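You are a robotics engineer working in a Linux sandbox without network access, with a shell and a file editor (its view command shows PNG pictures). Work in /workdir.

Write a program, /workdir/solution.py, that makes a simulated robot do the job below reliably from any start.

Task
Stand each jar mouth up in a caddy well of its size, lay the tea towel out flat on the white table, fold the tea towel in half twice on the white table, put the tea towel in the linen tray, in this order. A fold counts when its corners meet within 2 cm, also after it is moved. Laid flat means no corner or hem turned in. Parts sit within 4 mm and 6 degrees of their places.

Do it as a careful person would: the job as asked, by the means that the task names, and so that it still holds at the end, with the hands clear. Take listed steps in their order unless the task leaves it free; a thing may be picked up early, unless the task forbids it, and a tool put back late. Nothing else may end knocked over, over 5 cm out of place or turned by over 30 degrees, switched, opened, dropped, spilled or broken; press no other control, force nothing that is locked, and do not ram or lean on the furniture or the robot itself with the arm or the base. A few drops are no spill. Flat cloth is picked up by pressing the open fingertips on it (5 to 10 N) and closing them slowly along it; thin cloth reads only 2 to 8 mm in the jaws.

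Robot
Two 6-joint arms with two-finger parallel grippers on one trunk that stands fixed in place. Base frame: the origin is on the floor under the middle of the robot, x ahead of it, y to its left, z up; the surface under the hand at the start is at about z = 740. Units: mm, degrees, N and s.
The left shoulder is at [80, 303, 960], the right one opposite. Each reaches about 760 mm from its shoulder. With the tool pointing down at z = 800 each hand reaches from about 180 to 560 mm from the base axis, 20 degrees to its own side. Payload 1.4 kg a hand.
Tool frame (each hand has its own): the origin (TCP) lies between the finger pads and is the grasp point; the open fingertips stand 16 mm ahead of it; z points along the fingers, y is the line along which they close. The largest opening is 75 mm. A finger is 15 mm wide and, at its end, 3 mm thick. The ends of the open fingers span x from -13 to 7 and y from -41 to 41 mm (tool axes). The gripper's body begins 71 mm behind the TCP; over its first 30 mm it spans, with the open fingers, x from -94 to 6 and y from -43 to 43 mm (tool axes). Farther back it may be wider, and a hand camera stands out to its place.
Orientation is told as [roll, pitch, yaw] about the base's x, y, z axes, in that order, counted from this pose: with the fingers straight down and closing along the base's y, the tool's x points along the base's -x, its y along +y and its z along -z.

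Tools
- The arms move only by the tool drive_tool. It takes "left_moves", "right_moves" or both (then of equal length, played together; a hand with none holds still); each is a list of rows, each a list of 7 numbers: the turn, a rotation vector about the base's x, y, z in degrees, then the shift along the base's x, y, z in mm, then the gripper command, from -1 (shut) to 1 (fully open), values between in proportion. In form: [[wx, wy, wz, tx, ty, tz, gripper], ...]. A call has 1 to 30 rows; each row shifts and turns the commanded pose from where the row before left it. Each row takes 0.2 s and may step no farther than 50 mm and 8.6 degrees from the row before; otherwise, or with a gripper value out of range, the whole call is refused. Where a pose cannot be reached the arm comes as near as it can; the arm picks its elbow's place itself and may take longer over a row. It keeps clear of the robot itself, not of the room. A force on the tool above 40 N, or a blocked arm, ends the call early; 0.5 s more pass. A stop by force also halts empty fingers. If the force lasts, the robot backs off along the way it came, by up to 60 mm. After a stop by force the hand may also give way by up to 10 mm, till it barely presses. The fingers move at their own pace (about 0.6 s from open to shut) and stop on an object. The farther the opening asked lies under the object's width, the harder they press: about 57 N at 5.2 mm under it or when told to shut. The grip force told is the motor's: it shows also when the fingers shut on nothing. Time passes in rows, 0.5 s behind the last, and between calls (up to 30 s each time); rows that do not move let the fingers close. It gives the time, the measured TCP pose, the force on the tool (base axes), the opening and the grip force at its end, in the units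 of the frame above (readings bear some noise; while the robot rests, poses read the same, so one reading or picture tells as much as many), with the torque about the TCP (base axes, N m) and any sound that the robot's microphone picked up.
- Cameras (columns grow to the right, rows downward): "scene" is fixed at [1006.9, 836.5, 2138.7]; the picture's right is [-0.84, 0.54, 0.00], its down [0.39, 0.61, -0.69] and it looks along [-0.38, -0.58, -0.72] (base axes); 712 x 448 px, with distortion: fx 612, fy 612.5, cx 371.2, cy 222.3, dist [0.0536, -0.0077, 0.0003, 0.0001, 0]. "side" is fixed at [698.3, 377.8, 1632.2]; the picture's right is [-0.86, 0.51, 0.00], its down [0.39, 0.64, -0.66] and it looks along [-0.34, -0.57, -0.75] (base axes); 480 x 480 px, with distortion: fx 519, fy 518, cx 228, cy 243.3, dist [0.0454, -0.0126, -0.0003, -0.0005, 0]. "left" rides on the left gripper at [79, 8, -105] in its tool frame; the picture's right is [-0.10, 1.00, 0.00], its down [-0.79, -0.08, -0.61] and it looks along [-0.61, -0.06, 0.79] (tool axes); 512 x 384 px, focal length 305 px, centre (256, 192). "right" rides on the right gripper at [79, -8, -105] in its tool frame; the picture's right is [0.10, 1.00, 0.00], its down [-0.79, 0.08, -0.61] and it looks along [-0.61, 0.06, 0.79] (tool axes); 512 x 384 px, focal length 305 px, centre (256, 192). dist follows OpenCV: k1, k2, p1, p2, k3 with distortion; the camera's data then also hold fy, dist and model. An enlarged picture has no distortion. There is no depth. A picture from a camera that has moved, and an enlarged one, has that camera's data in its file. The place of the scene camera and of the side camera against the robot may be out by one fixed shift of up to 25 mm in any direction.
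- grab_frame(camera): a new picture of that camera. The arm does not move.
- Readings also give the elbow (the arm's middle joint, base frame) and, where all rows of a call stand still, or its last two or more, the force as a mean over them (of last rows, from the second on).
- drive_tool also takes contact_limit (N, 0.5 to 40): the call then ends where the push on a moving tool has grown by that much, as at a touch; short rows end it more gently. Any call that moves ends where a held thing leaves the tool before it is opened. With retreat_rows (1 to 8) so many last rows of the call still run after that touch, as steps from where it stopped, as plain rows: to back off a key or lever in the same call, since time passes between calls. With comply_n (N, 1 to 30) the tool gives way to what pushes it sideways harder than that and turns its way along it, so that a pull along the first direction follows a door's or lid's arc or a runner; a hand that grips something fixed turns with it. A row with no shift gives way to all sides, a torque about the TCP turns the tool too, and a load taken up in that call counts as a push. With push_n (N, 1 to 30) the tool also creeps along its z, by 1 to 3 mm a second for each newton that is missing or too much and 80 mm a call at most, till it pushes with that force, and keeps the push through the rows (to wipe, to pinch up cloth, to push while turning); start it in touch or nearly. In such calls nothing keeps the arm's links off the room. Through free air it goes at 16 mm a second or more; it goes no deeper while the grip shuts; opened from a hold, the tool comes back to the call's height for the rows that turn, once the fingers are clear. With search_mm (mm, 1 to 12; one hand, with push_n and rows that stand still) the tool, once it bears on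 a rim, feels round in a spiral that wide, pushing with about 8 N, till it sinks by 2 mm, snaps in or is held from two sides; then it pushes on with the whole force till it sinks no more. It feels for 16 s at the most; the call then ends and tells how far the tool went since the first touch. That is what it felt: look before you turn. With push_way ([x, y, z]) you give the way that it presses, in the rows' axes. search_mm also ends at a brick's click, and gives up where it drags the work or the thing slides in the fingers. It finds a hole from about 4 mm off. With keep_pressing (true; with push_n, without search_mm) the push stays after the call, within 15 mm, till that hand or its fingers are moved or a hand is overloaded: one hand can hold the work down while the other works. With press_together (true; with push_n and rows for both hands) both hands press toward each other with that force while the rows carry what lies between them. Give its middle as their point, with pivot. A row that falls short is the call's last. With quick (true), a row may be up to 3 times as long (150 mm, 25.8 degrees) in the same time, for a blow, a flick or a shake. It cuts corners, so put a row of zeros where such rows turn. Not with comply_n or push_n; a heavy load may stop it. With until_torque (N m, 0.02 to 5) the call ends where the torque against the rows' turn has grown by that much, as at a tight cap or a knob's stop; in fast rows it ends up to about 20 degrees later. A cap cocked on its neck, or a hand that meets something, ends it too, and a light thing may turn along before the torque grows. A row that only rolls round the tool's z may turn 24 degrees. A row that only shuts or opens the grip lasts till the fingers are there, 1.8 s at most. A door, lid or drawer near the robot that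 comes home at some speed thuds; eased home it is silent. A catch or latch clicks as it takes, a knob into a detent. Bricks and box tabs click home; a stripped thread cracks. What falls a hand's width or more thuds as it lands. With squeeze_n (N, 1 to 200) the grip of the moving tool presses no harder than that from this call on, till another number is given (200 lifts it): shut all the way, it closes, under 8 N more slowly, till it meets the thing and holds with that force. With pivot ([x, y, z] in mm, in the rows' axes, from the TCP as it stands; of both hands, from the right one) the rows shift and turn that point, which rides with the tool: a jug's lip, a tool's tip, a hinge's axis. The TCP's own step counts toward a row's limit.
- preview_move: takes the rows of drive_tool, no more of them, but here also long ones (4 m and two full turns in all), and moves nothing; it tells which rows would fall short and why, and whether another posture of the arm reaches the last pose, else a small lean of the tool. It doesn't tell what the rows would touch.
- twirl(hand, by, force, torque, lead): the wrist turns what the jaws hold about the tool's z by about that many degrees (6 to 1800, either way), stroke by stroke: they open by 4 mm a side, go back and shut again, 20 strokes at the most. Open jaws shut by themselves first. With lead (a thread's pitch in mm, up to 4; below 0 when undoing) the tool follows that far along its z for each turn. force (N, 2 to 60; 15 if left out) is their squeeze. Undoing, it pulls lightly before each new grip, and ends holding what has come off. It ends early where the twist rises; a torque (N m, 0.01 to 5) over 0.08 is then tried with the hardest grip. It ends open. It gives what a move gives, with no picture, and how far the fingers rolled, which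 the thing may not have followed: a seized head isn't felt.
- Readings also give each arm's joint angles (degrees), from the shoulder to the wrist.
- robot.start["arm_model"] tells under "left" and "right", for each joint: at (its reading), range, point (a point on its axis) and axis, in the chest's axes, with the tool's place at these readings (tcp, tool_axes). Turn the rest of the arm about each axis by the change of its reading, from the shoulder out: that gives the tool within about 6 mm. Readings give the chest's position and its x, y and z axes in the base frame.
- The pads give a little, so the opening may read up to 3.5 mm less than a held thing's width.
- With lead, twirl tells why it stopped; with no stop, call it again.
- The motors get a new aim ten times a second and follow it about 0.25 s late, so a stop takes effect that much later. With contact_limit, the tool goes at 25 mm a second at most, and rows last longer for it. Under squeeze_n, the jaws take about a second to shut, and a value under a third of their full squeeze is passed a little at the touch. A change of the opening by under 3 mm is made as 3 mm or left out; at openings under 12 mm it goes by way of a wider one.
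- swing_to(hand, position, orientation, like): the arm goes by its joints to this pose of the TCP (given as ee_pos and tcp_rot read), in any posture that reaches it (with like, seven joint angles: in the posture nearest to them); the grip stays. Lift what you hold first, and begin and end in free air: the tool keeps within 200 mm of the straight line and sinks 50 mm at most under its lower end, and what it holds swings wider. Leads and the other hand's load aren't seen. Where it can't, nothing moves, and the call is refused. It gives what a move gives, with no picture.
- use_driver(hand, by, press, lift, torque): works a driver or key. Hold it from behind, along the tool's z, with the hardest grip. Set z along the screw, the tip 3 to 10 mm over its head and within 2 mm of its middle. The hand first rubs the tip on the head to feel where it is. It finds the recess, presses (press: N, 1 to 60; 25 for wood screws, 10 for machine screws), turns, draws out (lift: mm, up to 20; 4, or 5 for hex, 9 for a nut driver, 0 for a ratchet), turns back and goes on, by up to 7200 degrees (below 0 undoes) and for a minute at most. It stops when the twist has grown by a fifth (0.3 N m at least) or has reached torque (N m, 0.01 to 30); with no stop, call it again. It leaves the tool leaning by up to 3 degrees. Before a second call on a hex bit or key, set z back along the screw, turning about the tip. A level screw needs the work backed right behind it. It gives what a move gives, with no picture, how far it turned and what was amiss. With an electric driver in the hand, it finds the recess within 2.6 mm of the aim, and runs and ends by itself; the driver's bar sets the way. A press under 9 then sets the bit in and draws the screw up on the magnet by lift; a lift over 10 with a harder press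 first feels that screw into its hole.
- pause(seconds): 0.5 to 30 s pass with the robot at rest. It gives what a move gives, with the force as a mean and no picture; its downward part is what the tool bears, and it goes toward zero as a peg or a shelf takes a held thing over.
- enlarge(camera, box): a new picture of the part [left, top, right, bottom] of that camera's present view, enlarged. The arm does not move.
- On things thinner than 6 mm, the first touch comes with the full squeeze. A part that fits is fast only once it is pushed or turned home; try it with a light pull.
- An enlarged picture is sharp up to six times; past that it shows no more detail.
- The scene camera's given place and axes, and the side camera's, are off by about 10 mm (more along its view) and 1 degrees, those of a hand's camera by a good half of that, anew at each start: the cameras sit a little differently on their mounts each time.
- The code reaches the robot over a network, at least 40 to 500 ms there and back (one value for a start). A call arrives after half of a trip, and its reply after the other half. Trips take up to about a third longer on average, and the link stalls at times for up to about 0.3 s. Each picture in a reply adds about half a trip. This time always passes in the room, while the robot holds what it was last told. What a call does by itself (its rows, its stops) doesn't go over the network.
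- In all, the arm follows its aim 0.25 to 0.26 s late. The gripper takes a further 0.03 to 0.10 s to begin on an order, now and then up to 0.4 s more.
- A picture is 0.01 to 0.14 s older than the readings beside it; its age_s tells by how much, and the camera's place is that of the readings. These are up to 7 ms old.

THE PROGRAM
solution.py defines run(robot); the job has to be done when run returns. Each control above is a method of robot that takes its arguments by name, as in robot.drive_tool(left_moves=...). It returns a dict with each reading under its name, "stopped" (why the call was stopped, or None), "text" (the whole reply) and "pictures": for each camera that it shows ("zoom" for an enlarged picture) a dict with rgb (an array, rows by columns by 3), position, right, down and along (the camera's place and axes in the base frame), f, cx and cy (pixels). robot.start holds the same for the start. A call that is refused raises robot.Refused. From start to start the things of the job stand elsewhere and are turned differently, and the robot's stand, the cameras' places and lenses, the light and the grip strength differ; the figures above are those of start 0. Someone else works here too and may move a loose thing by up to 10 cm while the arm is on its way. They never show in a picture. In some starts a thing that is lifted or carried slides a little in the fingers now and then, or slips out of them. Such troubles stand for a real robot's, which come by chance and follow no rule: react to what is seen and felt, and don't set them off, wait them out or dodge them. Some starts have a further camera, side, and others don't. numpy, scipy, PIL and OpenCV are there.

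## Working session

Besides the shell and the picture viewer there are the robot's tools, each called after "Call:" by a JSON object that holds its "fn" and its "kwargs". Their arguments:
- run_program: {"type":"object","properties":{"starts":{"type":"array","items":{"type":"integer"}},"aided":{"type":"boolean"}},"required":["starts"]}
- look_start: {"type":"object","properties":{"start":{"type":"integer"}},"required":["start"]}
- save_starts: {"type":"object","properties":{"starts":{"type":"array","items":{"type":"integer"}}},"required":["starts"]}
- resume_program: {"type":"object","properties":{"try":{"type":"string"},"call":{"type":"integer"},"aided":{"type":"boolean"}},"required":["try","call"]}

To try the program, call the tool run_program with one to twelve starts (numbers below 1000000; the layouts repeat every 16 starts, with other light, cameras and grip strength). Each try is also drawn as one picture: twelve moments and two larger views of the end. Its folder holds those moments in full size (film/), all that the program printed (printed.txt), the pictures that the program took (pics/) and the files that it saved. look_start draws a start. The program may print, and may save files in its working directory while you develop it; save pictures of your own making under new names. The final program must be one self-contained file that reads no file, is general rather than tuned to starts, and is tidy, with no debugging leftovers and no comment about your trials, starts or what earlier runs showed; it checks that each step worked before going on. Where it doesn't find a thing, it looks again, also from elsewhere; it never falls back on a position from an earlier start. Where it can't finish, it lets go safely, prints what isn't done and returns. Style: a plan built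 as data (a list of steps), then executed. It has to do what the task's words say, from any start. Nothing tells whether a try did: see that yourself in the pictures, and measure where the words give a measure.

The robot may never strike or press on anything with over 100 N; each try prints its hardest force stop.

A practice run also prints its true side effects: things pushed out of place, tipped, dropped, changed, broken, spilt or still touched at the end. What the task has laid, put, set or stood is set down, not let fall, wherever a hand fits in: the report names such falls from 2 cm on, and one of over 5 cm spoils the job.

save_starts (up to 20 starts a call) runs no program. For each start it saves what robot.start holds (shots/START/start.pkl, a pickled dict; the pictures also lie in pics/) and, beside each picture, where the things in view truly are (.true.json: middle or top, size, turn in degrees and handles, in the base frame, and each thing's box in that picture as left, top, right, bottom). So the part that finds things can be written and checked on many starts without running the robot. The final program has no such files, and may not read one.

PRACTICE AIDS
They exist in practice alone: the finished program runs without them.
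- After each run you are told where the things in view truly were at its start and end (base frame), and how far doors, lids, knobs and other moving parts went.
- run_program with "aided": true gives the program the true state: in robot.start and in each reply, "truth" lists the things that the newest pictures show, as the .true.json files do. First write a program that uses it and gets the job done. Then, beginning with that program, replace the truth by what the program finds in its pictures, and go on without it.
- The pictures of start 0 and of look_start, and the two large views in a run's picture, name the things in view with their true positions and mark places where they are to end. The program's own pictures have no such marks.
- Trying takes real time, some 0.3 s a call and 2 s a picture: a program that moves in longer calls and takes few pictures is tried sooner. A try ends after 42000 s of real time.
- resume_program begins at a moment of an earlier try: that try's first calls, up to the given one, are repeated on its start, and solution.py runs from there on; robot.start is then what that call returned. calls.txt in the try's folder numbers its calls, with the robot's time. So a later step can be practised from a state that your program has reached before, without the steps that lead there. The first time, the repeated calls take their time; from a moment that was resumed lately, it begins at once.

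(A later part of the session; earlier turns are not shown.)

```bash
cd /workdir; cat src/74_towel_steps.py; cat dev/kit2.py; cat dev/kit.py
```

```text
# -------------------------------------------------------------- spreading, folding and putting away

GRIP_ALONG, GRIP_INWARD, CREASE_ROLL = 31.0, 13.0, 3.0


def reach_cost(room, arm, points):
    """Roughly how awkward it is for a hand to work at some points."""
    radius = norm((points - arm.base)[..., :2])
    free = [room.free_space(at_height(points, z)) - needed for z, needed in ((TABLE_Z + 50, 25), (TRUNK_BOTTOM + 25, 35))]
    return 3 * np.exp(-np.min([*free, (625 - radius) / 3, (radius - 190) / 2], axis=0).clip(min=-200) / 15)


def working_cost(room, arms, points):
    """Roughly how awkward it is for one or two hands to work at their points at the same time."""
    cost = sum(reach_cost(room, arm, spots) for arm, spots in zip(arms, points))
    if len(arms) == 2:
        forearms = ([(spots + share * (arm.base - spots))[..., :2] for share in (0, 0.22, 0.45)]
                    for arm, spots in zip(arms, points))
        cost += 3 * np.exp((190 - np.min([norm(a - b) for a, b in itertools.product(*forearms)], axis=0)) / 35)
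    return cost


def towing_cost(room, edges, ways):
    """How far from straight the way into the tray is for an edge of the towel that faces some way."""
    ahead = at_height(room.tray.middle - edges, 0.0)
    bends = wrap(bearing(ahead) - bearing(ways)), wrap(bearing(ahead) - bearing(room.tray.axes[:, 1]), np.pi)
    return 8 * np.square(bends).sum(axis=0) + norm(ahead) / 300


def best_places(room, outline, facing, cost_of, count=5):
    """Poses (cost, middle, axes) for a shape on the table: clear of all else, and little turned.

    The outline is given in the shape's own axes, which now have the heading `facing`. `cost_of`
    is handed a function that places such points in all poses, and gives the further cost of each.
    """
    middles, axes = table_points(room.table, 20), turn_about(2, np.arange(0, 360, 10) * DEG)
    middles = middles[room.open_table(middles) > 70]

    def placed(points):
        return middles[:, None, None] + at_height(points, 0.0) @ np.swapaxes(axes, 1, 2)

    costs = 3 * np.exp((12 - room.open_table(placed(outline)).min(axis=-1)) / 15)
    costs += 1.5 * wrap(bearing(axes[..., 0]) - facing) ** 2 + cost_of(placed)
    for _ in range(count if len(middles) else 0):
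        spot, turn = np.unravel_index(costs.argmin(), costs.shape)
        yield costs[spot, turn], middles[spot], axes[turn]
        costs[np.outer(norm(middles - middles[spot]) < 50, axes[:, :, 0] @ axes[turn, :, 0] > 0.9)] = np.inf


def laying_track(start, end, way, hang, kind):
    """Lifts cloth that hangs this far clear of the table, halts there, then trails it down taut along `way`."""
    shares = np.array([[1], [0.78], [0.53], [0.28], [0.08], [0]])
    descent = end - (hang * shares ** 1.5 + kind.drag * shares) * way + (kind.drop + (hang + 25 - kind.drop) * shares) * UP
    rise = np.array([[0, 0], [0.02, 0.12], [0.22, 0.45], [0.58, 0.8], [1, 1]])
    return np.vstack([start + (descent[0] - start) * rise[:, [0, 0, 1]], descent])


def round_shoulder(arm, track):
    """The track with its rise bent round an arm's shoulder, and the angle by which the arm swivels."""
    ends, track = at_height(track[[0, TOP]] - arm.base, 0.0), track.copy()
    swivels, radii = (np.interp([0.28, 0.62], (0, 1), values) for values in (bearing(ends), norm(ends)))
    track[2:TOP] = at_height(arm.base + heading(swivels) * np.maximum(radii, 390)[:, None], track[2:TOP, 2] + 30)
    return track, np.diff(bearing(ends))[0]


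def laying_pulls(arms, grips, outwards, along, track, way, span=None):
    """The pulls that take a held line along a track and turn it across `way`, and a cost for crossed arms."""
    track, swivel = round_shoulder(arms[0], track) if len(arms) == 1 else (track, 0.0)
    places, turn = (grips - grips.mean(axis=0)) @ along, swivel + wrap(bearing(left_of(way)) - bearing(along) - swivel)
    parted = places * span / np.ptp(places) if span else places
    turns, is_past_top = np.interp(np.arange(len(track)), [1, TOP], [0, turn]), np.arange(len(track)) > TOP
    line = heading(bearing(along) + turns)
    pulls = [Pull(arm, track + line * np.where(is_past_top, late, early)[:, None], bearing(outward) + turns,
                  (12 if span else 28) * way + 6 * np.sign(late) * line[-1] + 11 * UP)
             for arm, outward, early, late in zip(arms, outwards, places, parted)]
    return pulls, np.exp(5 * (line @ unit(arms[0].base - arms[-1].base)).max())


def lays(station, grips, outwards, along, size, kind, span=None):
    """Ways to pinch the towel at some points, lift it and lay it on the table with the held line leading.

    The cloth comes to lie left of that line, which runs `along`, and is expected to have this size,
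    along the line and across it. With a `span`, two hands pull it taut and part by that much at most.
    """
    room, front, options = station.room, size[1] / 2, []
    hang = np.hypot(size[1], size[0] / 2 * (len(grips) == 1)) - (GRIP_INWARD if span else 5)
    ahead, behind = max(0.3 * kind.drag, 0), max(0.7 * kind.drag, -60)
    outline = rectangle_outline((front + (ahead + behind) / 2, size[0] / 2), 0, 40, None, 0).points + [(ahead - behind) / 2, 0, 0]

    def cost_of(arms, placed):
        stops = np.array([front, -front, front - hang - kind.drag])
        sides = np.linspace(-0.5, 0.5, len(arms)) * (span or np.ptp(grips @ along))
        cost = working_cost(room, arms, [placed([(x, y) for x in stops]) for y in sides]).sum(axis=-1)
        ends = placed([(front - 15, 0), (15 - front, 0)])
        if kind is SECOND_FOLD_PINCH:
            cost += towing_cost(room, ends[..., 0, :], ends[..., 0, :] - ends[..., 1, :])
        elif kind is not FIRST_FOLD_PINCH and (size[0] > size[1] or len(arms) == 1):
            cost += 2 * working_cost(room, station.arms, [ends, ends[..., ::-1, :]]).min(axis=-1)
        return cost

    for arms in itertools.permutations(station.arms, len(grips)):
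        for placing, middle, axes in best_places(room, outline, bearing(along) - np.pi / 2, partial(cost_of, arms)):
            way = axes[:, 0]
            track = laying_track(grips.mean(axis=0), middle + (front - 18) * way, way, hang, kind)
            pulls, crossing = laying_pulls(arms, grips, outwards, along, track, way, span)
            options.append((working_cost(room, arms, grips) + placing + crossing, pulls, kind, bool(span)))
    return options


def corner_grip(towel, end, along, inward):
    """Where to pinch the corner from which a hem runs `along`."""
    x, y = np.array([along, inward]) @ (towel.points - end).T
    across = y[(abs(x - GRIP_ALONG) < 8) & (y > -25)].min(initial=25) + GRIP_INWARD
    return end + across * inward + along * (x[(abs(y - across) < 6) & (x > -25)].min(initial=25) + GRIP_ALONG)


def hem_spreads(station, towel, start, end, kind):
    along = unit(end - start)
    grips = np.array([corner_grip(towel, point, way * along, left_of(along)) for point, way in ((start, 1), (end, -1))])
    size = (TOWEL_LENGTH, TOWEL_WIDTH) if norm(end - start) > TOWEL_WIDTH + 15 else (TOWEL_WIDTH, TOWEL_LENGTH)
    return lays(station, grips, (-along, along), unit(grips[1] - grips[0]), size, kind, size[0] - 2 * GRIP_ALONG + 25)


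def tip_spreads(station, towel, tips, kind):
    """Ways to stretch the towel between two of its tips or, by one tip, to bring it within reach of both hands."""
    outwards = np.array([unit(tip - towel.points[norm(towel.points - tip) < 70].mean(axis=0)) for tip in tips])
    grips = tips - (GRIP_ALONG + 5) * outwards
    if len(tips) == 1:
        return lays(station, grips, outwards, left_of(outwards[0]), (TOWEL_WIDTH / 2, TOWEL_LENGTH), kind)
    return [option for order in ([0, 1], [1, 0]) for option in lays(
        station, grips[order], outwards[order], unit(grips[order[1]] - grips[order[0]]),
        (TOWEL_LENGTH + 50, TOWEL_WIDTH), kind, TOWEL_LENGTH + 45)]


def spreads(station, towel, held, peeling=False):
    """Lists of ways to open the towel, the most promising first; none takes it just where it was last held."""
    def is_new(*points):
        return any(norm(held - point).min(initial=1e3) > 75 for point in points)

    for drag, hem in itertools.product((CORNER_PINCH.drag, 20, -70), sorted(towel.hems(), key=lambda hem: hem.flaw)):
        if hem.alignment > 0.28 and 220 < norm(hem.end - hem.start) < 1.05 * TOWEL_LENGTH and is_new(hem.start, hem.end):
            yield hem_spreads(station, towel, hem.start, hem.end, replace(PEELING_PINCH if peeling else CORNER_PINCH, drag=drag))
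    pairs = sorted(itertools.combinations(towel.tips(), 2), key=lambda pair: -norm(pair[0] - pair[1]))
    for tips in [pair for pair in pairs if is_new(*pair)][:3] + [[tip] for tip in towel.tips()]:
        yield tip_spreads(station, towel, np.array(tips), PEELING_PINCH if peeling else TIP_PINCH)


def folds(station, towel, kind):
    """Ways to halve the towel's length: lifted by its middle line, it hangs and lies down folded."""
    options, (width, length) = [], towel.sides.mean(axis=0)
    shares = np.array([[0.05], [0.95]] if kind is FIRST_FOLD_PINCH else [[0.5]])
    for side in np.argsort(side_lengths(towel.corners))[:2]:
        first, second, third, fourth = np.roll(towel.corners, -side, axis=0)
        start, end = (first + fourth) / 2, (second + third) / 2
        along = unit(end - start)
        grips = start + shares * (end - start) + CREASE_ROLL * left_of(along)
        options += lays(station, grips, [left_of(along)] * len(grips), along, (width, length / 2), kind)
    return options


def stowings(station, towel, closed_side):
    """Ways to tow the folded towel over the rim into the tray, by the middle of the crease on one side."""
    room, options = station.room, []
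    middles = (towel.corners + np.roll(towel.corners, -1, axis=0)) / 2
    edge = middles[(unit(middles - towel.middle) @ closed_side).argmax()]
    outward, half = unit(edge - middles.mean(axis=0)), norm(edge - middles.mean(axis=0))
    grip = edge - GRIP_ALONG * outward + (room.tray.outside(edge) < 0) * (TRAY_FLOOR - TABLE_Z) * UP
    shares, heights = [0, 0.04, 0.11, 0.27, 0.46, 0.64, 0.79, 0.91, 1], [0, 12, 30, 47, 47, 46, 40, 30, TOWING_PINCH.drop]
    for arm, quarter in itertools.product(station.arms, range(4)):
        way = heading(room.tray.place[2] + quarter * np.pi / 2)
        end = at_height(room.tray.middle, TRAY_FLOOR) + (half - GRIP_ALONG + 10) * way
        curve = CubicHermiteSpline([0, 1], [grip, end], norm(end - grip) * np.array([outward, way]))
        turn = wrap(bearing(way) - bearing(outward))
        headings = bearing(outward) + np.interp(shares, [0.05, 0.7], [0, turn])
        pull = Pull(arm, curve(shares) + np.outer(heights, UP), headings, 5 * way + 10 * UP)
        cost = reach_cost(room, arm, pull.track[[0, -1]]).sum() + 8 * turn ** 2 + 4 * (quarter % 2 == 0)
        options.append((cost, [pull], TOWING_PINCH))
    return options


@dataclass
class Shape:
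    """The least and the greatest short and long sides of an oblong, and how ragged it may be."""
    least: tuple
    most: tuple
    raggedness: float

    def fits(self, towel):
        return (towel.sides > self.least).all() and (towel.sides < self.most).all() and towel.raggedness < self.raggedness


FLAT = Shape((299, 377), (325, 404), 16)
HALVED = Shape((175, 295), (203, 325), 18)
QUARTERED = Shape((125, 165), (175, 215), 22)


class TowelWork:
    """The steps with the towel. After each haul it is looked at anew."""

    def __init__(self, station):
        self.station, self.held, self.leading_side = station, np.zeros((0, 3)), None

    @cached_property
    def towel(self):
        return see_towel(self.station, self.station.room.towel)

    def haul(self, choices):
        """Carries out the best haul from the first list of ways that has a feasible one."""
        station, towel = self.station, self.towel
        haul = next(filter(None, (best_haul(station, options) for options in choices)), None)
        del self.towel
        if not haul:
            raise Trouble("the tea towel is out of reach")
        self.held, station.room.towel = np.zeros((0, 3)), table_points(station.room.table)[:, :2]
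        try:
            haul.run(towel)
        except Trouble:
            station.let_go()
            return
        self.held = at_height([pull.track[-1] for pull in haul.pulls], TABLE_Z)
        self.leading_side = unit(at_height(sum(pull.sweep for pull in haul.pulls), 0.0))
        near = np.vstack([np.linspace(pull.track[TOP + 2:], haul.pulls[0].track[TOP + 2:], 6) for pull in haul.pulls])
        station.room.towel = surroundings(near, 45)[:, :2]

    def spread(self):
        best_area = self.towel.area if len(self.held) else 0.0
        for _ in range(10):
            if FLAT.fits(self.towel):
                return
            peeling = self.towel.area < min(1.05 * best_area, 0.7 * TOWEL_AREA)
            best_area = 0.0 if peeling else self.towel.area
            self.haul(spreads(self.station, self.towel, self.held, peeling))
        if not FLAT.fits(self.towel):
            raise Trouble("the tea towel does not come to lie flat")

    def fold(self, kind, before, after):
        """Folds the towel; where it lies too awkwardly for that, it is laid out anew first."""
        station = self.station
        for _ in range(4):
            if before.fits(self.towel):
                self.haul(itertools.chain([folds(station, self.towel, kind)], spreads(station, self.towel, self.held)))
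        if not after.fits(self.towel):
            raise Trouble("the corners of the fold do not meet")

    def stow(self):
        station, room = self.station, self.station.room
        for _ in range(4):
            locate_tray(station, station.overlook(station.arms, room.tray.middle + square_steps(240, 60)))
            self.haul([stowings(station, self.towel, self.leading_side)])
            locate_tray(station, self.towel.views)
            if not QUARTERED.fits(self.towel):
                raise Trouble("the folds have come apart")
            if room.tray.outside(self.towel.outline).max() < 0:
                return
        raise Trouble("the tea towel does not lie within the tray")


def corners(st): return at_height(towel_truth(st,SPY),TABLE_Z)
def go(st,h):
    assert h.cost<1e3,h.cost
    try:
        for a,p in h.paths.items(): a.opening=h.kind.opening; st.travel(a,p[0],rest=2)
    except Trouble:
        st.park()
        for a,p in h.paths.items(): st.travel(a,p[0],rest=2)
def drag(st,moves,force=2.5,opening=20):
    """moves: {arm:(spot,shift)}"""
    kind=Pinch(opening,0,0.3,8,0); rig=st.rig
    h=Haul(st,[Pull(a,s+np.outer([0,.5,1],d),np.full(3,np.pi/2),10*UP) for a,(s,d) in moves.items()],kind); go(st,h)
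    h.press(list(moves),force); goals={a:a.tip+d for a,(s,d) in moves.items()}; tell(st,'pressed',[a.force.round() for a in moves])
    for k in range(7):
        errs={a:at_height(g-a.tip,0.) for a,g in goals.items()}; say('  left',[e[:2].round(1) for e in errs.values()],[round(a.tip[2]-740,1) for a in errs],[a.force[2] for a in errs])
        aims={}
        for a,e in errs.items():
            if norm(e)>1.8:
                dq=a.shift_tip(a.joints,e)-a.joints; aims[a]=a.aim+np.outer([.4,.8,1,1],dq)
        if not aims or k==6: break
        rig.send(aims)
    rig.follow({a:[a.shift_tip(a.joints,z*UP) for z in (15,40,70)] for a in moves},speed=.4); tell(st,'dragged',[(d[:2]).round() for s,d in moves.values()])
def closeups(st,points,label):
    for p in points:
        a=st.arms[int(p[1]<0)]; vs=st.overlook([a],at_height(p,TABLE_Z)+square_steps(50,50),enlarged=True)
        for v in vs:
            im=np.zeros((234,312,3),np.uint8); k=min(312/v.rgb.shape[1],234/v.rgb.shape[0]); x=cv2.resize(v.rgb,None,fx=k,fy=k,interpolation=cv2.INTER_AREA)[:234,:312]; im[:x.shape[0],:x.shape[1]]=x[...,::-1]; cv2.putText(im,label,(3,14),0,.5,(0,0,220),1); FILM.append(im)
    film(st,None,[])
def arc_track(start,end,rise,drop):
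    t=np.array([0,12,35,62,90,118,142,163,180])*DEG
    return start+np.outer((1-np.cos(t))/2,end-start)+np.outer(rise*np.sin(t)+drop*t/np.pi,UP)
def over(st,h,label,cam='scene'):
    say(label,'cost',round(h.cost,1),round(min(h.mutual_gap,999))); me=h.pulls[0].arm.name+'!'
    idle=[a for a in st.arms if a not in h.paths]
    if idle: st.park(*idle)
    go(st,h); mid=lambda k:np.mean([p.track[k] for p in h.pulls],0); box=surroundings([mid(0),at_height(mid(-1),TABLE_Z)],90,70)
    h.pinch(); tell(st,'closed',[(p.arm.tip-p.track[0]).round() for p in h.pulls]); film(st,surroundings(mid(0),100),[me,cam],label+' shut')
    top=5*SUBSTEPS; h.advance(SUBSTEPS+2,top); tell(st,'top'); film(st,box,[me,cam],'top')
    h.advance(top,7*SUBSTEPS); film(st,box,[me,cam],'down')
    h.advance(7*SUBSTEPS,-2*SUBSTEPS-1); h.rig.settle({a:p[-2*SUBSTEPS-1] for a,p in h.paths.items()},within=2,tries=2); tell(st,'laid',[(p.arm.tip-p.track[-1]).round() for p in h.pulls]); film(st,box,[me,cam],'laid')
    h.release(); tell(st,'released'); film(st,box,[me,cam],'free')
def first_fold(st,roll=14,force=7):
    globals()['CREASE_ROLL']=roll; FIRST_FOLD_PINCH.force=force
    tw=see_towel(st,st.room.towel); c0=corners(st); h=best_haul(st,folds(st,tw,FIRST_FOLD_PINCH)); say(show_haul(h))
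    go(st,h); h.pinch(); tell(st,'pinched',[(p.arm.tip-p.track[0]).round() for p in h.pulls]); h.carry(); h.release(); tell(st,'fold1')
    way=unit(at_height(sum(p.sweep for p in h.pulls),0.)); return [int(k) for k in np.argsort(c0@way)[:2]],way
def align(st,tops,way,short=4):
    c=corners(st); mid=c.mean(0); moves={}
    for k in tops: moves[st.arms[int(c[k,1]<mid[1])]]=(c[k]+25*way+25*unit(mid-c[k]),c[k^1]+short*way-c[k])
    drag(st,moves)
def cants(st): return [(a.name[0],round(a.pose[1][2,1]/DEG,1),(a.tip-[0,0,740]).round(1),a.force.round(),a.width,a.grip_force) for a in st.arms if a.tip[2]<770]
def second_fold(st,way,shares,kind):
    c=corners(st); a,b=(c[0]+c[1])/2,(c[2]+c[3])/2; m=(a+b)/2; options=[]; u=left_of(unit(b-a)); u*=np.sign(u@way)
    for s in (1,-1):
        g=m+np.outer(shares[::s],u); options+=lays(st,g,[left_of(s*u)]*len(g),s*u,(190,155),kind)
    h=best_haul(st,options,5); say(show_haul(h)); return h
def show_run(st,h,label,cam='scene',pinch=None):
    mes=[p.arm.name+'!' for p in h.pulls]; mid=lambda k:np.mean([p.track[k] for p in h.pulls],0)
    idle=[a for a in st.arms if a not in h.paths]
    if idle: st.park(*idle)
    go(st,h); h.press(list(h.paths),h.kind.force); say('pressed',cants(st)); (pinch or h.gather)(list(h.paths)); tell(st,'closed',cants(st)); film(st,surroundings(mid(0),130),mes,label+' shut')
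    top=(TOP+1)*SUBSTEPS; h.advance(SUBSTEPS+2,top); tell(st,'top'); film(st,surroundings(at_height(mid(TOP),TABLE_Z),100,170),['scene','side'],'top')
    h.advance(top,top+2*SUBSTEPS+2); tell(st,'touch'); film(st,surroundings(at_height(mid(TOP+2),TABLE_Z),120,120),['side'],'touch')
    h.advance(top+2*SUBSTEPS+2,-2*SUBSTEPS-1); h.rig.settle({a:p[-2*SUBSTEPS-1] for a,p in h.paths.items()},within=6,tries=1); tell(st,'laid'); end=surroundings(at_height(mid(-3),TABLE_Z),125)
    h.release(); c=tell(st,'released'); film(st,end,mes+[cam],'free'); return c
FILM=[]
def film(st,around,cams,label='',name='film1.png',cols=5):
    for c in cams:
        v=st.look(st.cameras[c[:-1]]) if c.endswith('!') else st.look(st.cameras[c],around)
        im=np.zeros((234,312,3),np.uint8)
        if v:
            x=v.rgb[0:255,86:426] if c.endswith('!') else v.rgb; k=min(312/x.shape[1],234/x.shape[0]); x=cv2.resize(x,None,fx=k,fy=k,interpolation=cv2.INTER_AREA)[:234,:312]; im[:x.shape[0],:x.shape[1]]=x[...,::-1]
        cv2.putText(im,f'{label} {c}',(3,14),0,.5,(0,0,220),1); FILM.append(im)
    r=FILM+[0*FILM[0]]*(-len(FILM)%cols); cv2.imwrite(name,np.vstack([np.hstack(r[i:i+cols]) for i in range(0,len(r),cols)]))
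def tell(st,label,*a):
    c=towel_truth(st,SPY); d=norm(c[:,None]-c); say(label,*a,(c-[0,0,740]).round().astype(int).tolist(),[int(d[i,j]) for i,j in ((0,1),(3,2),(0,3),(1,2),(0,2),(1,3))],SPY.known['tea towel'].get('lies_open'),SPY.known['tea towel'].get('top_z'),[(a.width,a.grip_force) for a in st.arms]); return c
def close(h,force,ramp=(1,.8,.6,.4,0,0),arms=None):
    arms=arms or list(h.paths); h.press(arms,force); aims={}; say('pressed',[(a.tip.round(),a.force.round()) for a in arms])
    for p in h.pulls:
        a=p.arm; line=at_height(a.pose[1][:,1],0.0); inward=-h.kind.lead*line*(line@heading(p.outward[0]))
        aims[a]=a.aim+np.outer(np.minimum(1,.3+1.2*(1-np.array(ramp))),a.shift_tip(a.joints,inward)-a.joints)
    h.rig.send({a:aims[a] for a in arms},h.kind.opening*np.array(ramp))
def probe(st,arm,spot,outward,kind,force,label,ramp=(1,.8,.6,.4,0,0),lift=40):
    track=spot+np.outer([0,lift/2,lift,10],UP); h=Haul(st,[Pull(arm,track,np.full(4,outward),10*UP)],kind); say(label,'cost',round(h.cost,1))
    arm.opening=kind.opening; st.travel(arm,h.paths[arm][0],rest=2); other=st.rig.other(arm).name; around=surroundings(spot,70,40)
    close(h,force,ramp); tell(st,'closed',arm.tip.round()); film(st,around,[arm.name+'!',other],label+' shut')
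    try: h.rig.follow({arm:h.paths[arm][SUBSTEPS+2:3*SUBSTEPS+1]},.3,rest=2)
    except Slip: say('SLIP')
    tell(st,'lifted',arm.tip.round()); film(st,around,[arm.name+'!',other,'scene'],label+' up')
    return h
SLOW=np.append(np.linspace(1,.33,8),[0,0])
def do(st,h,force,label,ramp=SLOW,cam='scene'):
    say(label,'cost',round(h.cost,1),round(min(h.mutual_gap,999))); me=h.pulls[0].arm.name+'!'
    st.park(*[a for a in st.arms if a not in h.paths] or [h.pulls[1].arm])
    for a,p in h.paths.items(): a.opening=h.kind.opening; st.travel(a,p[0],rest=2)
    mid=lambda k:np.mean([p.track[k] for p in h.pulls],0)
    close(h,force,ramp); tell(st,'closed',[(p.arm.tip-p.track[0]).round() for p in h.pulls]); film(st,surroundings(mid(0),130),[cam],label+' shut')
    top=(TOP+1)*SUBSTEPS; h.advance(SUBSTEPS+2,top); tell(st,'top'); film(st,surroundings(at_height(mid(TOP),TABLE_Z),100,170),[cam],'top')
    h.advance(top,-2*SUBSTEPS-1); h.rig.settle({a:p[-2*SUBSTEPS-1] for a,p in h.paths.items()},within=6,tries=1); tell(st,'laid'); end=surroundings(at_height(mid(-3),TABLE_Z),125); film(st,end,[cam],'laid')
    h.release(); c=tell(st,'released'); film(st,end,[me,cam],'free'); return c
def long_track(start,end,way,height,run,drop):
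    top=end-run*way+height*UP; rise=np.array([[0.02,0.12],[0.22,0.45],[0.58,0.8],[1,1],[1,1]])
    d=np.array([[.75*run,.8*height],[.5*run,.57*height],[.28*run,.35*height],[25,drop+14],[0,drop]])
    return np.vstack([start,start+(top-start)*rise[:,[0,0,1]],end+d@[-way,UP]])
def to_tray(st,R,crease,way,force=8,high=48,inset=30):
    kind=Pinch(54,27,6,4,16); spot=crease-inset*way
    w=heading(st.room.tray.place[2]+np.pi/2); w*=np.sign(w@way); end=at_height(st.room.tray.middle,TRAY_FLOOR)+(80-inset)*w
    pre=at_height(end,TABLE_Z)-100*w; k=np.array([0,.05,.15,.4,.7,1])[:,None]
    track=np.vstack([spot+k*(pre-spot)+np.outer([0,12,30,high,high,high],UP),end+np.array([[60,high-8],[25,30],[0,kind.drop]])@[-w,UP]])
    h=Haul(st,[Pull(R,track,np.interp(np.arange(len(track)),[1,5],[0,wrap(bearing(w)-bearing(way))])+bearing(way),5*w+10*UP)],kind); do(st,h,force,'tray')
```

```bash
cd /workdir; cat src/70_towel_see.py; cat src/20_rig.py; cat dev/smoke.sh dev/r.sh
```

```text
# -------------------------------------------------------------------------------- seeing the towel

TOWEL_LENGTH, TOWEL_WIDTH, CLOTH_Z = 388.0, 310.0, TABLE_Z + 2
TOWEL_AREA = TOWEL_LENGTH * TOWEL_WIDTH
OUTLINE_STEP = 4.0


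def blue_cells(grid, view, shown):
    """Those of the cells shown that are clearly bluer than the white table, with the stripes between them."""
    shade = np.log(grid.map(view, blur(view.rgb, 0.8), CLOTH_Z) + 12)
    tint = shade[..., 2] - shade[..., 0]
    tint -= np.clip(np.percentile(np.append(tint[shown], 0), 25), -0.25, 0.08)
    level = np.clip(0.45 * np.median(np.append(tint[shown & (tint > 0.2)], 1)), 0.14, 0.22)
    blue = cv2.morphologyEx(np.uint8(shown & (tint > level)), cv2.MORPH_OPEN, disc(1))
    return cv2.morphologyEx(blue, cv2.MORPH_CLOSE, disc(7))


def shaded_cells(grid, eye, box, top):
    """The cells of the table that a box covers or hides from an eye."""
    corners = at_height(box.corners, top)
    shadow = eye + (corners - eye) * (eye[2] - TABLE_Z) / max(eye[2] - top, 20)
    hull = cv2.convexHull(grid.to_cells(np.vstack([corners, shadow])).astype(np.int32))
    return cv2.fillConvexPoly(np.zeros(grid.points.shape[:2], np.uint8), hull, 1) > 0


def thread_directions(colours):
    """The direction of the towel's check in each cell, as a complex number of four times its angle."""
    down, right = np.gradient(blur(np.log(colours[..., 0] + 20), 1.0))
    slope = right + 1j * down
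    return slope ** 4 / (abs(slope) ** 3 + 1e-9)


def cloth_and_bare(room, grid, view):
    """The cells in which a view shows the towel, and those in which it shows that the towel is not."""
    shown = grid.shown(view, CLOTH_Z) & ~shaded_cells(grid, view.position, room.caddy, SAFE_HEIGHT)
    blue = blue_cells(grid, view, shown & (room.table.outside(grid.points) < -5))
    return blue, cv2.erode(np.uint8(shown), disc(3)) & (1 - blue)


def side_lengths(corners):
    return norm(np.roll(corners, -1, axis=0) - corners)


def evenly_spaced(ring):
    ring = np.vstack([ring, ring[0]])
    way = np.concatenate([[0], np.cumsum(norm(np.diff(ring, axis=0)))])
    return resample(ring, way, np.arange(0, way[-1] + 1e-6, OUTLINE_STEP))


def with_pale_border(outline, views):
    """The outline of the blue, widened as far as the stripes that cross it go on."""
    def smooth(values, length):
        return gaussian_filter1d(values, length / OUTLINE_STEP, axis=0, mode="wrap")

    outline, offsets = smooth(outline, 3), np.arange(-5.0, 14)
    normals = left_of(unit(np.roll(outline, 3, axis=0) - np.roll(outline, -3, axis=0)))
    points = at_height(outline[:, None] + offsets[:, None] * normals[:, None], CLOTH_Z)
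    echo = np.zeros(points.shape[:2])
    for view in views:
        red = sample(np.where(view.unhidden(), np.log(view.rgb[..., 0] + np.float32(20)), np.nan), view.project(points))
        stripes = red - smooth(red, 10)
        echo += np.where(np.isfinite(stripes).all(axis=1, keepdims=True), stripes * stripes[:, :1], 0)
    echo = smooth(echo, 14)
    border = np.minimum.accumulate(echo > 0.3 * echo[:, :1], axis=1).sum(axis=1) + offsets[0] - 1
    return evenly_spaced(outline + median_filter(np.maximum(border, 0), 21, mode="wrap")[:, None] * normals)


@dataclass
class Hem:
    """A straight stretch of the outline; `flaw` tells by how much it is unlike a whole side of the towel."""
    start: np.ndarray
    end: np.ndarray
    alignment: float
    flaw: float


class Towel:
    """The towel's outline on the table, anticlockwise: where some view shows it and none shows bare table."""

    def __init__(self, room, views):
        self.room, self.views, self.grid = room, views, Grid(room.table.middle, 560, 2)
        grid = self.grid
        cloth, bare = np.max([cloth_and_bare(room, grid, view) for view in views], axis=0)
        blue = cv2.morphologyEx(cv2.morphologyEx(cloth & (1 - bare), cv2.MORPH_OPEN, disc(1)), cv2.MORPH_CLOSE, disc(7))
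        contours, _ = cv2.findContours(blue, cv2.RETR_EXTERNAL, cv2.CHAIN_APPROX_NONE)
        contour = max(contours, key=cv2.contourArea, default=np.zeros((1, 1, 2), np.int32))[::-1, 0]
        self.share_seen = cv2.dilate(bare, disc(5))[contour[:, 1], contour[:, 0]].mean()
        self.outline = with_pale_border(evenly_spaced(at_height(grid.to_room(contour), TABLE_Z)), views)
        self.area = cv2.contourArea(np.float32(self.outline[:, :2]))
        self.mask = cv2.fillPoly(0 * blue, [np.rint(grid.to_cells(self.outline)).astype(np.int32)], 1)
        self.points = at_height(grid.points[self.mask > 0], TABLE_Z)
        self.middle, self.footprint = self.points.mean(axis=0), grid.points[::7, ::7][self.mask[::7, ::7] > 0]

    def depth(self, points):
        """How far points lie inside the outline."""
        inside = cv2.distanceTransform(self.mask, cv2.DIST_L2, 5)
        return self.grid.cell * sample(inside, self.grid.to_cells(points), 0)

    def has_moved(self, view):
        """Whether a view shows bare table where the towel was, or, if that lay flat, cloth beside it."""
        cloth, bare = cloth_and_bare(self.room, self.grid, view)
        beside = 1 - cv2.dilate(self.mask, disc(14 if self.raggedness < 15 else 60))
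        return (bare & cv2.erode(self.mask, disc(11)) | cloth & beside & cv2.dilate(self.mask, disc(40))).sum() > 200

    @property
    def sides(self):
        """The lengths of the sides, in two pairs of a short and a long one."""
        return np.sort(side_lengths(self.corners).reshape(2, 2))

    @property
    def raggedness(self):
        """How far the outline strays from the four-sided figure that fits it."""
        sides = np.linspace(self.corners, np.roll(self.corners, -1, axis=0), 80).reshape(-1, 1, 3)
        distances = norm(sides - self.outline)
        return max(distances.min(axis=0).max(), distances.min(axis=1).max())

    def tips(self):
        """The points of the outline that stand out most, the farthest first."""
        tips = []
        for point in self.outline[np.argsort(-norm(self.outline - self.middle))]:
            if all(norm(point - tip) > 110 for tip in tips):
                tips.append(point)
        return tips

    def hems(self):
        """The straight stretches of the outline, with how well each runs along the check."""
        count, spans = len(self.outline), np.arange(int(1.4 * TOWEL_LENGTH / OUTLINE_STEP))
        ahead = self.outline[(np.arange(count)[:, None] + spans) % count] - self.outline[:, None]
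        bulge = np.tril(abs(left_of(unit(ahead)) @ np.swapaxes(ahead, 1, 2))).max(axis=2)
        merit = (norm(ahead) - 3 * bulge) * (bulge < 3 + 0.04 * norm(ahead))
        threads, hems = self.grid.merge(self.views, CLOTH_Z, thread_directions)[self.mask > 0], []
        while merit.max() > 110:
            first, span = np.unravel_index(merit.argmax(), merit.shape)
            start, along, length = self.outline[first], unit(ahead[first, span]), norm(ahead[first, span])
            offset = (np.arange(count)[:, None] - first) % count
            merit[(offset < span - 3) | (offset + spans > count + 3)] = 0
            x, y = (self.points - start) @ along, (self.points - start) @ left_of(along)
            band = threads[(x > 0) & (x < length) & (y > bulge[first, span] + 5) & (y < 70)]
            alignment = (band.sum() * np.exp(-4j * bearing(along))).real / (abs(band).sum() + 1e-9)
            overhang = np.ptp(np.append(x[y < 60], [0, length])) - length
            shortfall = min(abs(length + 8 - side) for side in (TOWEL_WIDTH, TOWEL_LENGTH))
            hems.append(Hem(start, start + length * along, alignment, overhang + shortfall))
        return hems

    @cached_property
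    def corners(self):
        """The corners, anticlockwise, of the four-sided figure that fits the outline."""
        corners = at_height(cv2.boxPoints(cv2.minAreaRect(np.float32(self.outline[:, :2]))), TABLE_Z)
        for _ in range(3):
            normals = left_of(unit(np.roll(corners, -1, axis=0) - corners))
            nearest = abs(self.outline @ normals.T - (corners * normals).sum(axis=1)).argmin(axis=1)
            if np.bincount(nearest, minlength=4).min() < 5:
                break
            lines = np.array([cv2.fitLine(np.float32(self.outline[nearest == side, :2]), cv2.DIST_HUBER, 0, 0.01, 0.01)
                              for side in range(4)])[..., 0]
            lines = np.cross(at_height(lines[:, 2:], 1.0), at_height(lines, 0.0))
            crossings = np.cross(np.roll(lines, 1, axis=0), lines)
            if abs(crossings[:, 2]).min() < 0.7:
                break
            corners = at_height(crossings / crossings[:, 2:], TABLE_Z)
        return corners


def see_towel(station, near=None):
    """Looks for the towel around some points, and all over the table if it is not wholly there."""
    room, views = station.room, []
    for attempt in range(4):
        points = table_points(room.table, 45)
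        if near is not None:
            points = points[norm(points[:, None, :2] - near[:, :2]).min(axis=1) < 70]
        views += station.overlook(station.arms, points)
        if attempt == 1:
            station.park(showing=points)
        if attempt < 2:
            views += station.watch(surroundings(points, 40))
        towel = Towel(room, views)
        near = towel.footprint if towel.area > 0.1 * TOWEL_AREA else None
        if near is not None and towel.share_seen > 0.98 - 0.15 * attempt:
            room.towel = near
            return towel
    raise Trouble("the tea towel is not in sight")


# ------------------------------------------------------------------------------------------ motion

ROW_SHIFT, ROW_TURN, ROWS_PER_CALL = 48.0, 8.3 * DEG, 30


def row_lengths(arm, joints):
    """The length of each step of a joint path, in rows at full speed."""
    position, tool = arm.forward(joints)
    turn = norm(to_rotvec(tool[1:] @ np.swapaxes(tool[:-1], 1, 2)))
    swing = abs(np.diff(joints, axis=0)).max(axis=1) / 1.3
    return np.maximum(norm(np.diff(position, axis=0)) / ROW_SHIFT, np.maximum(turn, swing) / ROW_TURN)


def resample(values, stations, wanted):
    return np.stack([np.interp(wanted, stations, column) for column in np.transpose(values)], axis=1)


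class Rig:
    """Moves the two arms along joint paths, making up for the friction of their soft joints."""

    def __init__(self, robot):
        self.robot = robot
        self.arms = [Arm(name, robot.start) for name in ("left", "right")]

    def other(self, arm):
        return self.arms[arm is self.arms[0]]

    def call(self, control, **arguments):
        try:
            reply = getattr(self.robot, control)(**arguments)
        except self.robot.Refused as refusal:
            raise Trouble(f"{control} was refused: {refusal}") from refusal
        if "left_ee_pos" in reply:
            for arm in self.arms:
                arm.take(reply)
        return reply

    def send(self, aims, openings=None):
        """Commands, for each arm, a series of joint aims (as read), one row each, and perhaps of openings.

        Returns why the arms did not get through it, if they did not.
        """
        series = {}
        for arm, joints in aims.items():
            jaws = np.full(len(joints), arm.opening) if openings is None else openings
            series[arm] = np.column_stack([[arm.aim, *np.clip(joints, JOINT_LOW, JOINT_HIGH)], [jaws[0], *jaws]])
        while True:
            lengths = np.max([row_lengths(arm, s[:, :6]) for arm, s in series.items()], axis=0)
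            if lengths.max() <= 1:
                break
            steps = np.hstack([0] + [i + np.arange(1, n + 1) / n for i, n in enumerate(lengths // 1 + 1)])
            series = {arm: resample(s, np.arange(len(s)), steps) for arm, s in series.items()}
        for first in range(0, len(lengths), ROWS_PER_CALL):
            parts = {arm: s[first:first + ROWS_PER_CALL + 1] for arm, s in series.items()}
            reply = self.call("drive_tool", **{arm.name + "_moves": self.rows(arm, part) for arm, part in parts.items()})
            for arm, part in parts.items():
                arm.aim, arm.opening = part[-1, :6], part[-1, 6]
            fault = reply["stopped"] or next((key for key in reply if "out of reach" in key), None)
            if fault:
                for arm in self.arms:
                    self.resync(arm)
                if "left the tool" in fault:
                    raise Slip("something slipped from the fingers")
                return fault
        return None

    @staticmethod
    def rows(arm, series):
        position, tool = arm.forward(series[:, :6])
        turns = to_rotvec(tool[1:] @ np.swapaxes(tool[:-1], 1, 2)) / DEG
        grips = np.clip(2 * series[1:, 6] / FULL_OPENING - 1, -1, 1)
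        return np.column_stack([turns, np.diff(position, axis=0), grips]).tolist()

    def follow(self, paths, speed=1.0, press=0.0, rest=1):
        """Runs equally long joint paths together; `press` is a downward force at their end."""
        paths = {arm: np.vstack([arm.joints, path]) for arm, path in paths.items()}
        lengths = np.max([row_lengths(arm, path) for arm, path in paths.items()], axis=0)
        stations = np.concatenate([[0], np.cumsum(lengths + 1e-6)])
        pace = np.concatenate([[0.6], np.ones(int(stations[-1] / (0.92 * speed))), [0.55, 0.2]])
        wanted = stations[-1] * np.cumsum(pace) / pace.sum()
        aims, steady = {}, {}
        for arm, path in paths.items():
            joints = resample(path, stations, wanted)
            senses = self.senses(path[0], joints, arm.sense)
            aim = arm.to_read(joints, senses) + senses * arm.dead_band(joints)
            torque = arm.jacobian(joints[-1], arm.forward(joints[-1])[0])[2] * -press / 1000
            aims[arm] = np.vstack([aim] + [aim[-1] + torque / STIFFNESS] * rest)
            arm.sense = senses[-1]
            steady[arm] = (joints[-1] - joints[max(len(joints) - 6, 0)]) * arm.sense > 3 * DEG
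        fault = self.send(aims)
        if fault and any(norm(arm.tip - arm.tip_at(path[-1])) > 35 for arm, path in paths.items()):
            raise Trouble(f"a move fell short: {fault}")
        if not (press or fault):
            for arm, moved in steady.items():
                ratio = (arm.aim - arm.read) * arm.sense / arm.dead_band(arm.read)
                arm.friction[moved] *= np.clip(ratio[moved], 0.6, 1.6) ** 0.2

    @staticmethod
    def senses(start, joints, sense):
        """The direction in which each joint is travelling at each point of a path."""
        farthest, senses = start, []
        for q in joints:
            sense = np.where(abs(q - farthest) > 0.08 * DEG, np.sign(q - farthest), sense)
            farthest = np.where((q - farthest) * sense > 0, q, farthest)
            senses.append(sense)
        return np.array(senses)

    def settle(self, goals, within=1.0, point=FINGERTIP, tries=4):
        """Nudges sticking joints till a point on each tool is that near to where it should be."""
        for _ in range(tries):
            aims = {}
            for arm, goal in goals.items():
                (position, tool), (wanted, axes) = arm.pose, arm.forward(goal)
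                error = goal - arm.joints
                near = norm(position + tool @ point - wanted - axes @ point) < within
                if near and abs(error).max() < within * 0.8 * DEG:
                    continue
                moving = abs(error) > 0.07 * DEG
                sense = np.where(moving, np.sign(error), arm.sense)
                reversal = (sense - arm.sense) * (0.85 * arm.dead_band(goal) + GEAR_PLAY)
                aims[arm] = [arm.aim + moving * error + reversal] * 2
                arm.sense = sense
            if not aims:
                return
            self.send(aims)

    def set_jaws(self, openings):
        for arm, opening in openings.items():
            arm.opening = opening
        self.send({arm: [arm.aim] * 2 for arm in openings})

    def resync(self, arm):
        """Makes the command known again after a call that has shifted it by itself."""
        position, tool = arm.forward(arm.read)
        angles = Rotation.from_matrix(tool @ attitude(0, 0).T).as_euler("xyz", degrees=True)
        arm.aim, arm.sense = arm.read.copy(), np.zeros(6)
        self.call("swing_to", hand=arm.name, position=position.tolist(), orientation=angles.tolist(),
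                  like=arm.angles)

    def wait(self, seconds):
        self.call("pause", seconds=seconds)


#!/bin/bash
cd /workdir; cp dev/x_r.py dev/x_smoke2.py; cat >> dev/x_smoke2.py <<'F'
_k=[0]
def corners(st):
    _k[0]+=1
    return at_height([[640,150],[250,150],[250,-150],[640,-150]] if _k[0]==1 else [[389,150],[391,150],[393,-157],[393,-160]],740.)
F
python3 build.py x_smoke2.py; timeout 500 python3 dev/fake.py 1 runs/026_start1/t325.pk 2>&1 | tail -5; cat /tmp/fake_start1/out.txt | grep -v "^\[.*\[\[" | tail -${1:-8} | cut -c1-160;  python3 build.py x_r.py
#!/bin/bash
cd /workdir; date; d=$(ls -dt runs/*/ | head -1); echo $d; cat $d/out.txt | dev/c.sh | cut -c1-220; cp $d/film1.png view/a.png
```

```bash
cd /workdir; cat > /tmp/e.py <<'E'
import sys; sys.path.insert(0,'/workdir/dev')
from ed import *
between('74_towel_steps.py','def folds(','def stowings(','''def folds(station, towel, kind):
    """Ways to halve the towel, first its width, then its length: lifted by its middle line, it hangs and lies down folded."""
    options, sides = [], side_lengths(towel.corners)
    shares = np.array([[0.06], [0.94]] if kind is FIRST_FOLD_PINCH else [[0.5]])
    for side in np.argsort(-sides if kind is FIRST_FOLD_PINCH else sides)[:2]:
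        first, second, third, fourth = np.roll(towel.corners, -side, axis=0)
        start, end = (first + fourth) / 2, (second + third) / 2
        along = unit(end - start)
        grips = start + shares * (end - start) + CREASE_ROLL * left_of(along)
        options += lays(station, grips, [left_of(along)] * len(grips), along, (sides[side], sides[side - 1] / 2), kind)
    return options


''')
E
python3 /tmp/e.py; grep -n "def stowings" src/74_towel_steps.py
cat > dev/x_r.py <<'E'
def second_fold(st,way,kind,share=.5,roll=3):
    c=corners(st); m=c.mean(0); u=left_of(unit(c[1]+c[2]-c[0]-c[3])); u*=np.sign(u@way); options=[]
    for s in (1,-1):
        g=(m+150*share*u+roll*left_of(s*u))[None]; options+=lays(st,g,[left_of(s*u)],s*u,(155,194),kind)
    h=best_haul(st,options,5); say(show_haul(h)); return h
def experiment(robot):
    st=restore(robot,'/workdir/runs/026_start1/t325.pk'); L,R=st.arms
    tops,way=first_fold(st,1); save(st,'folded'); film(st,surroundings(corners(st).mean(0)+75*way,200),['scene'],'halved')
    k=SECOND_FOLD_PINCH; k.force,k.drag,k.opening=16,140,60
    show_run(st,second_fold(st,way,k),'B2')
E
cat > dev/smoke.sh <<'E'
#!/bin/bash
cd /workdir; cp dev/x_r.py dev/x_smoke2.py; cat >> dev/x_smoke2.py <<'F'
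_k=[0]
def corners(st):
    _k[0]+=1
    return at_height([[640,150],[250,150],[250,-150],[640,-150]] if _k[0]==1 else [[489,220],[491,-168],[493,-167],[493,220]],740.)
F
python3 build.py x_smoke2.py; timeout 500 python3 dev/fake.py 1 runs/026_start1/t325.pk 2>&1 | tail -5; cat /tmp/fake_start1/out.txt | grep -v "^\[.*\[\[" | tail -${1:-8} | cut -c1-200;  python3 build.py x_r.py
E
dev/smoke.sh; cat /tmp/fake_start1/out.txt | cut -c1-250 | head
```

```text
161:def stowings(station, towel, closed_side):
2967 lines
[6 3s r10 c11] c6.9 gap16 r [304  45]>[ 505 -156] l [633  53]>[562 167]
[22 60s r11 c11] SAVED folded after call 22
[23 60s r14 c15] c0.8 gap999 l [566  29]>[443 -25]
[33 84s r14 c15] pressed [('l', np.float64(2.3), array([ 557.9,   35. , -131. ]), array([ 0.,  0., -0.]), 60.0, 0.1)]
[48 99s r14 c15] END maxrss 315
2963 lines
[6 3s r10 c11] c6.9 gap16 r [304  45]>[ 505 -156] l [633  53]>[562 167]
[18 37s r11 c11] pinched [array([ -1.,  -2., -22.]), array([ -3.,   1., -60.])] [[498, -9, 5], [476, -156, 15], [518, -58, 59], [550, 125, 1]] [149, 194, 143, 116, 75, 290] 0.24 799.0 [(2, 0.1), (2, 0.1)]
[22 60s r11 c11] fold1 [[498, -9, 5], [476, -156, 15], [518, -58, 59], [550, 125, 1]] [149, 194, 143, 116, 75, 290] 0.24 799.0 [(46.0, 0.1), (46.0, 0.1)]
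[22 60s r11 c11] SAVED folded after call 22
[23 60s r14 c15] c0.8 gap999 l [566  29]>[443 -25]
[33 84s r14 c15] pressed [('l', np.float64(2.3), array([ 557.9,   35. , -131. ]), array([ 0.,  0., -0.]), 60.0, 0.1)]
[37 87s r14 c15] closed [('l', np.float64(2.3), array([ 557.9,   35. , -131. ]), array([ 0.,  0., -0.]), 2, 0.1)] [[498, -9, 5], [476, -156, 15], [518, -58, 59], [550, 125, 1]] [149, 194, 143, 116, 75, 290] 0.24 799.0 [(2, 0.1), (46.0, 0.1)]
[39 92s r14 c15] top [[498, -9, 5], [476, -156, 15], [518, -58, 59], [550, 125, 1]] [149, 194, 143, 116, 75, 290] 0.24 799.0 [(2, 0.1), (46.0, 0.1)]
[42 94s r14 c15] touch [[498, -9, 5], [476, -156, 15], [518, -58, 59], [550, 125, 1]] [149, 194, 143, 116, 75, 290] 0.24 799.0 [(2, 0.1), (46.0, 0.1)]
[44 97s r14 c15] laid [[498, -9, 5], [476, -156, 15], [518, -58, 59], [550, 125, 1]] [149, 194, 143, 116, 75, 290] 0.24 799.0 [(2, 0.1), (46.0, 0.1)]
```

Call:
{"fn": "resume_program", "kwargs": {"try": "026_start1", "call": 325, "aided": true}}

```text
start 1: the program ran to its end; ended at 774 s after 40 calls; force stops 0; side effects: none; picture: runs/029_start1/film.png
truly, at the start (base frame, mm): jar caddy middle [563.0, 397.0, 757.0], turned -108.0 degrees; small washed jar middle [315.0, 358.0, 773.0], turned 122.0 degrees; small washed jar middle [332.0, 94.0, 773.0], turned -70.0 degrees; large washed jar middle [498.0, 188.0, 787.0], turned 0.0 degrees; large washed jar middle [415.0, 139.0, 787.0], turned -31.0 degrees; tea towel middle [500.0, -30.0, 761.0], its own corners [[495.0, -18.0, 745.0], [471.0, -165.0, 755.0], [515.0, -67.0, 799.0], [549.0, 115.0, 741.0]], 24% lying open; white table top [542.0, -35.0, 740.0], turned 90.0 degrees; tray top [442.0, -355.0, 744.0], turned -90.0 degrees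; linen tray middle [442.0, -355.0, 752.0], turned -90.0 degrees
truly, at the end (base frame, mm): jar caddy middle [559.0, 400.0, 757.0], turned -108.0 degrees; small washed jar middle [512.0, 415.0, 783.0], turned 52.0 degrees; small washed jar middle [453.0, 433.0, 783.0], turned -5.0 degrees; large washed jar middle [581.0, 392.0, 797.0], turned 5.0 degrees; large washed jar middle [655.0, 369.0, 797.0], turned -1.0 degrees; tea towel middle [431.0, 38.0, 752.0], its own corners [[396.0, 153.0, 750.0], [362.0, 121.0, 741.0], [339.0, 117.0, 741.0], [370.0, 94.0, 743.0]], 24% lying open; white table top [542.0, -35.0, 740.0], turned 90.0 degrees; tray top [442.0, -355.0, 744.0], turned -90.0 degrees; linen tray middle [442.0, -355.0, 752.0], turned -90.0 degrees; pipe lamp leaflet middle [537.0, -250.0, 543.0], turned -90.0 degrees
```

```bash
cd /workdir; dev/r.sh
```

```text
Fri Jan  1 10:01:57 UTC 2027
runs/029_start1/
[6 671s] c7.9 gap19 r [620 -7]>[ 593 -121] l [282 19]>[534 211]
[14 708s] pinched [[ 4 2 -0] [ 1 -1 -0]] [[666 126 6] [272 154 1] [251 -111 1] [640 -138 2]] [395 390 265 266 478 470] 0.87 760.0 [2.3 60.7 2.3 26.7]
[18 724s] fold1 [[495 -174 1] [406 203 2] [393 221 1] [477 -146 1]] [387 376 32 22 407 356] 0.52 765.0 [45.6 0.1 46.0 0.1]
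[19 724s] c0.5 gap999 l [515 45]>[443 -25]
[25 746s] pressed [l np.float640.6 [514.5 46.1 -5.4] [-1 2 20] 59.3 0.0]
[29 757s] closed [l np.float641.2 [515.7 47.6 -5.4] [-2 1 19] 3.5 19.4] [[499 -149 1] [406 181 1] [396 187 2] [475 -111 1]] [342 308 44 11 351 300] 0.42 799.0 [3.5 19.4 46.0 0.1]
[31 762s] top [[373 294 42] [363 303 81] [344 295 87] [368 293 73]] [41 27 31 21 53 13] 0.09 1003.0 [3.1 18.4 46.0 0.0]
[34 765s] touch [[379 206 8] [361 194 13] [351 171 18] [376 174 13]] [22 26 32 25 45 24] 0.09 933.0 [3.1 17.8 46.0 0.1]
[36 769s] laid [[399 160 10] [364 128 1] [341 124 1] [371 102 3]] [48 37 64 23 68 26] 0.22 795.0 [3.1 18.3 46.0 0.0]
[38 773s] released [[397 161 10] [363 129 1] [340 124 1] [371 102 3]] [47 38 64 23 68 28] 0.24 799.0 [59.7 0.1 46.0 0.0]
[40 773s] END maxrss 303
```

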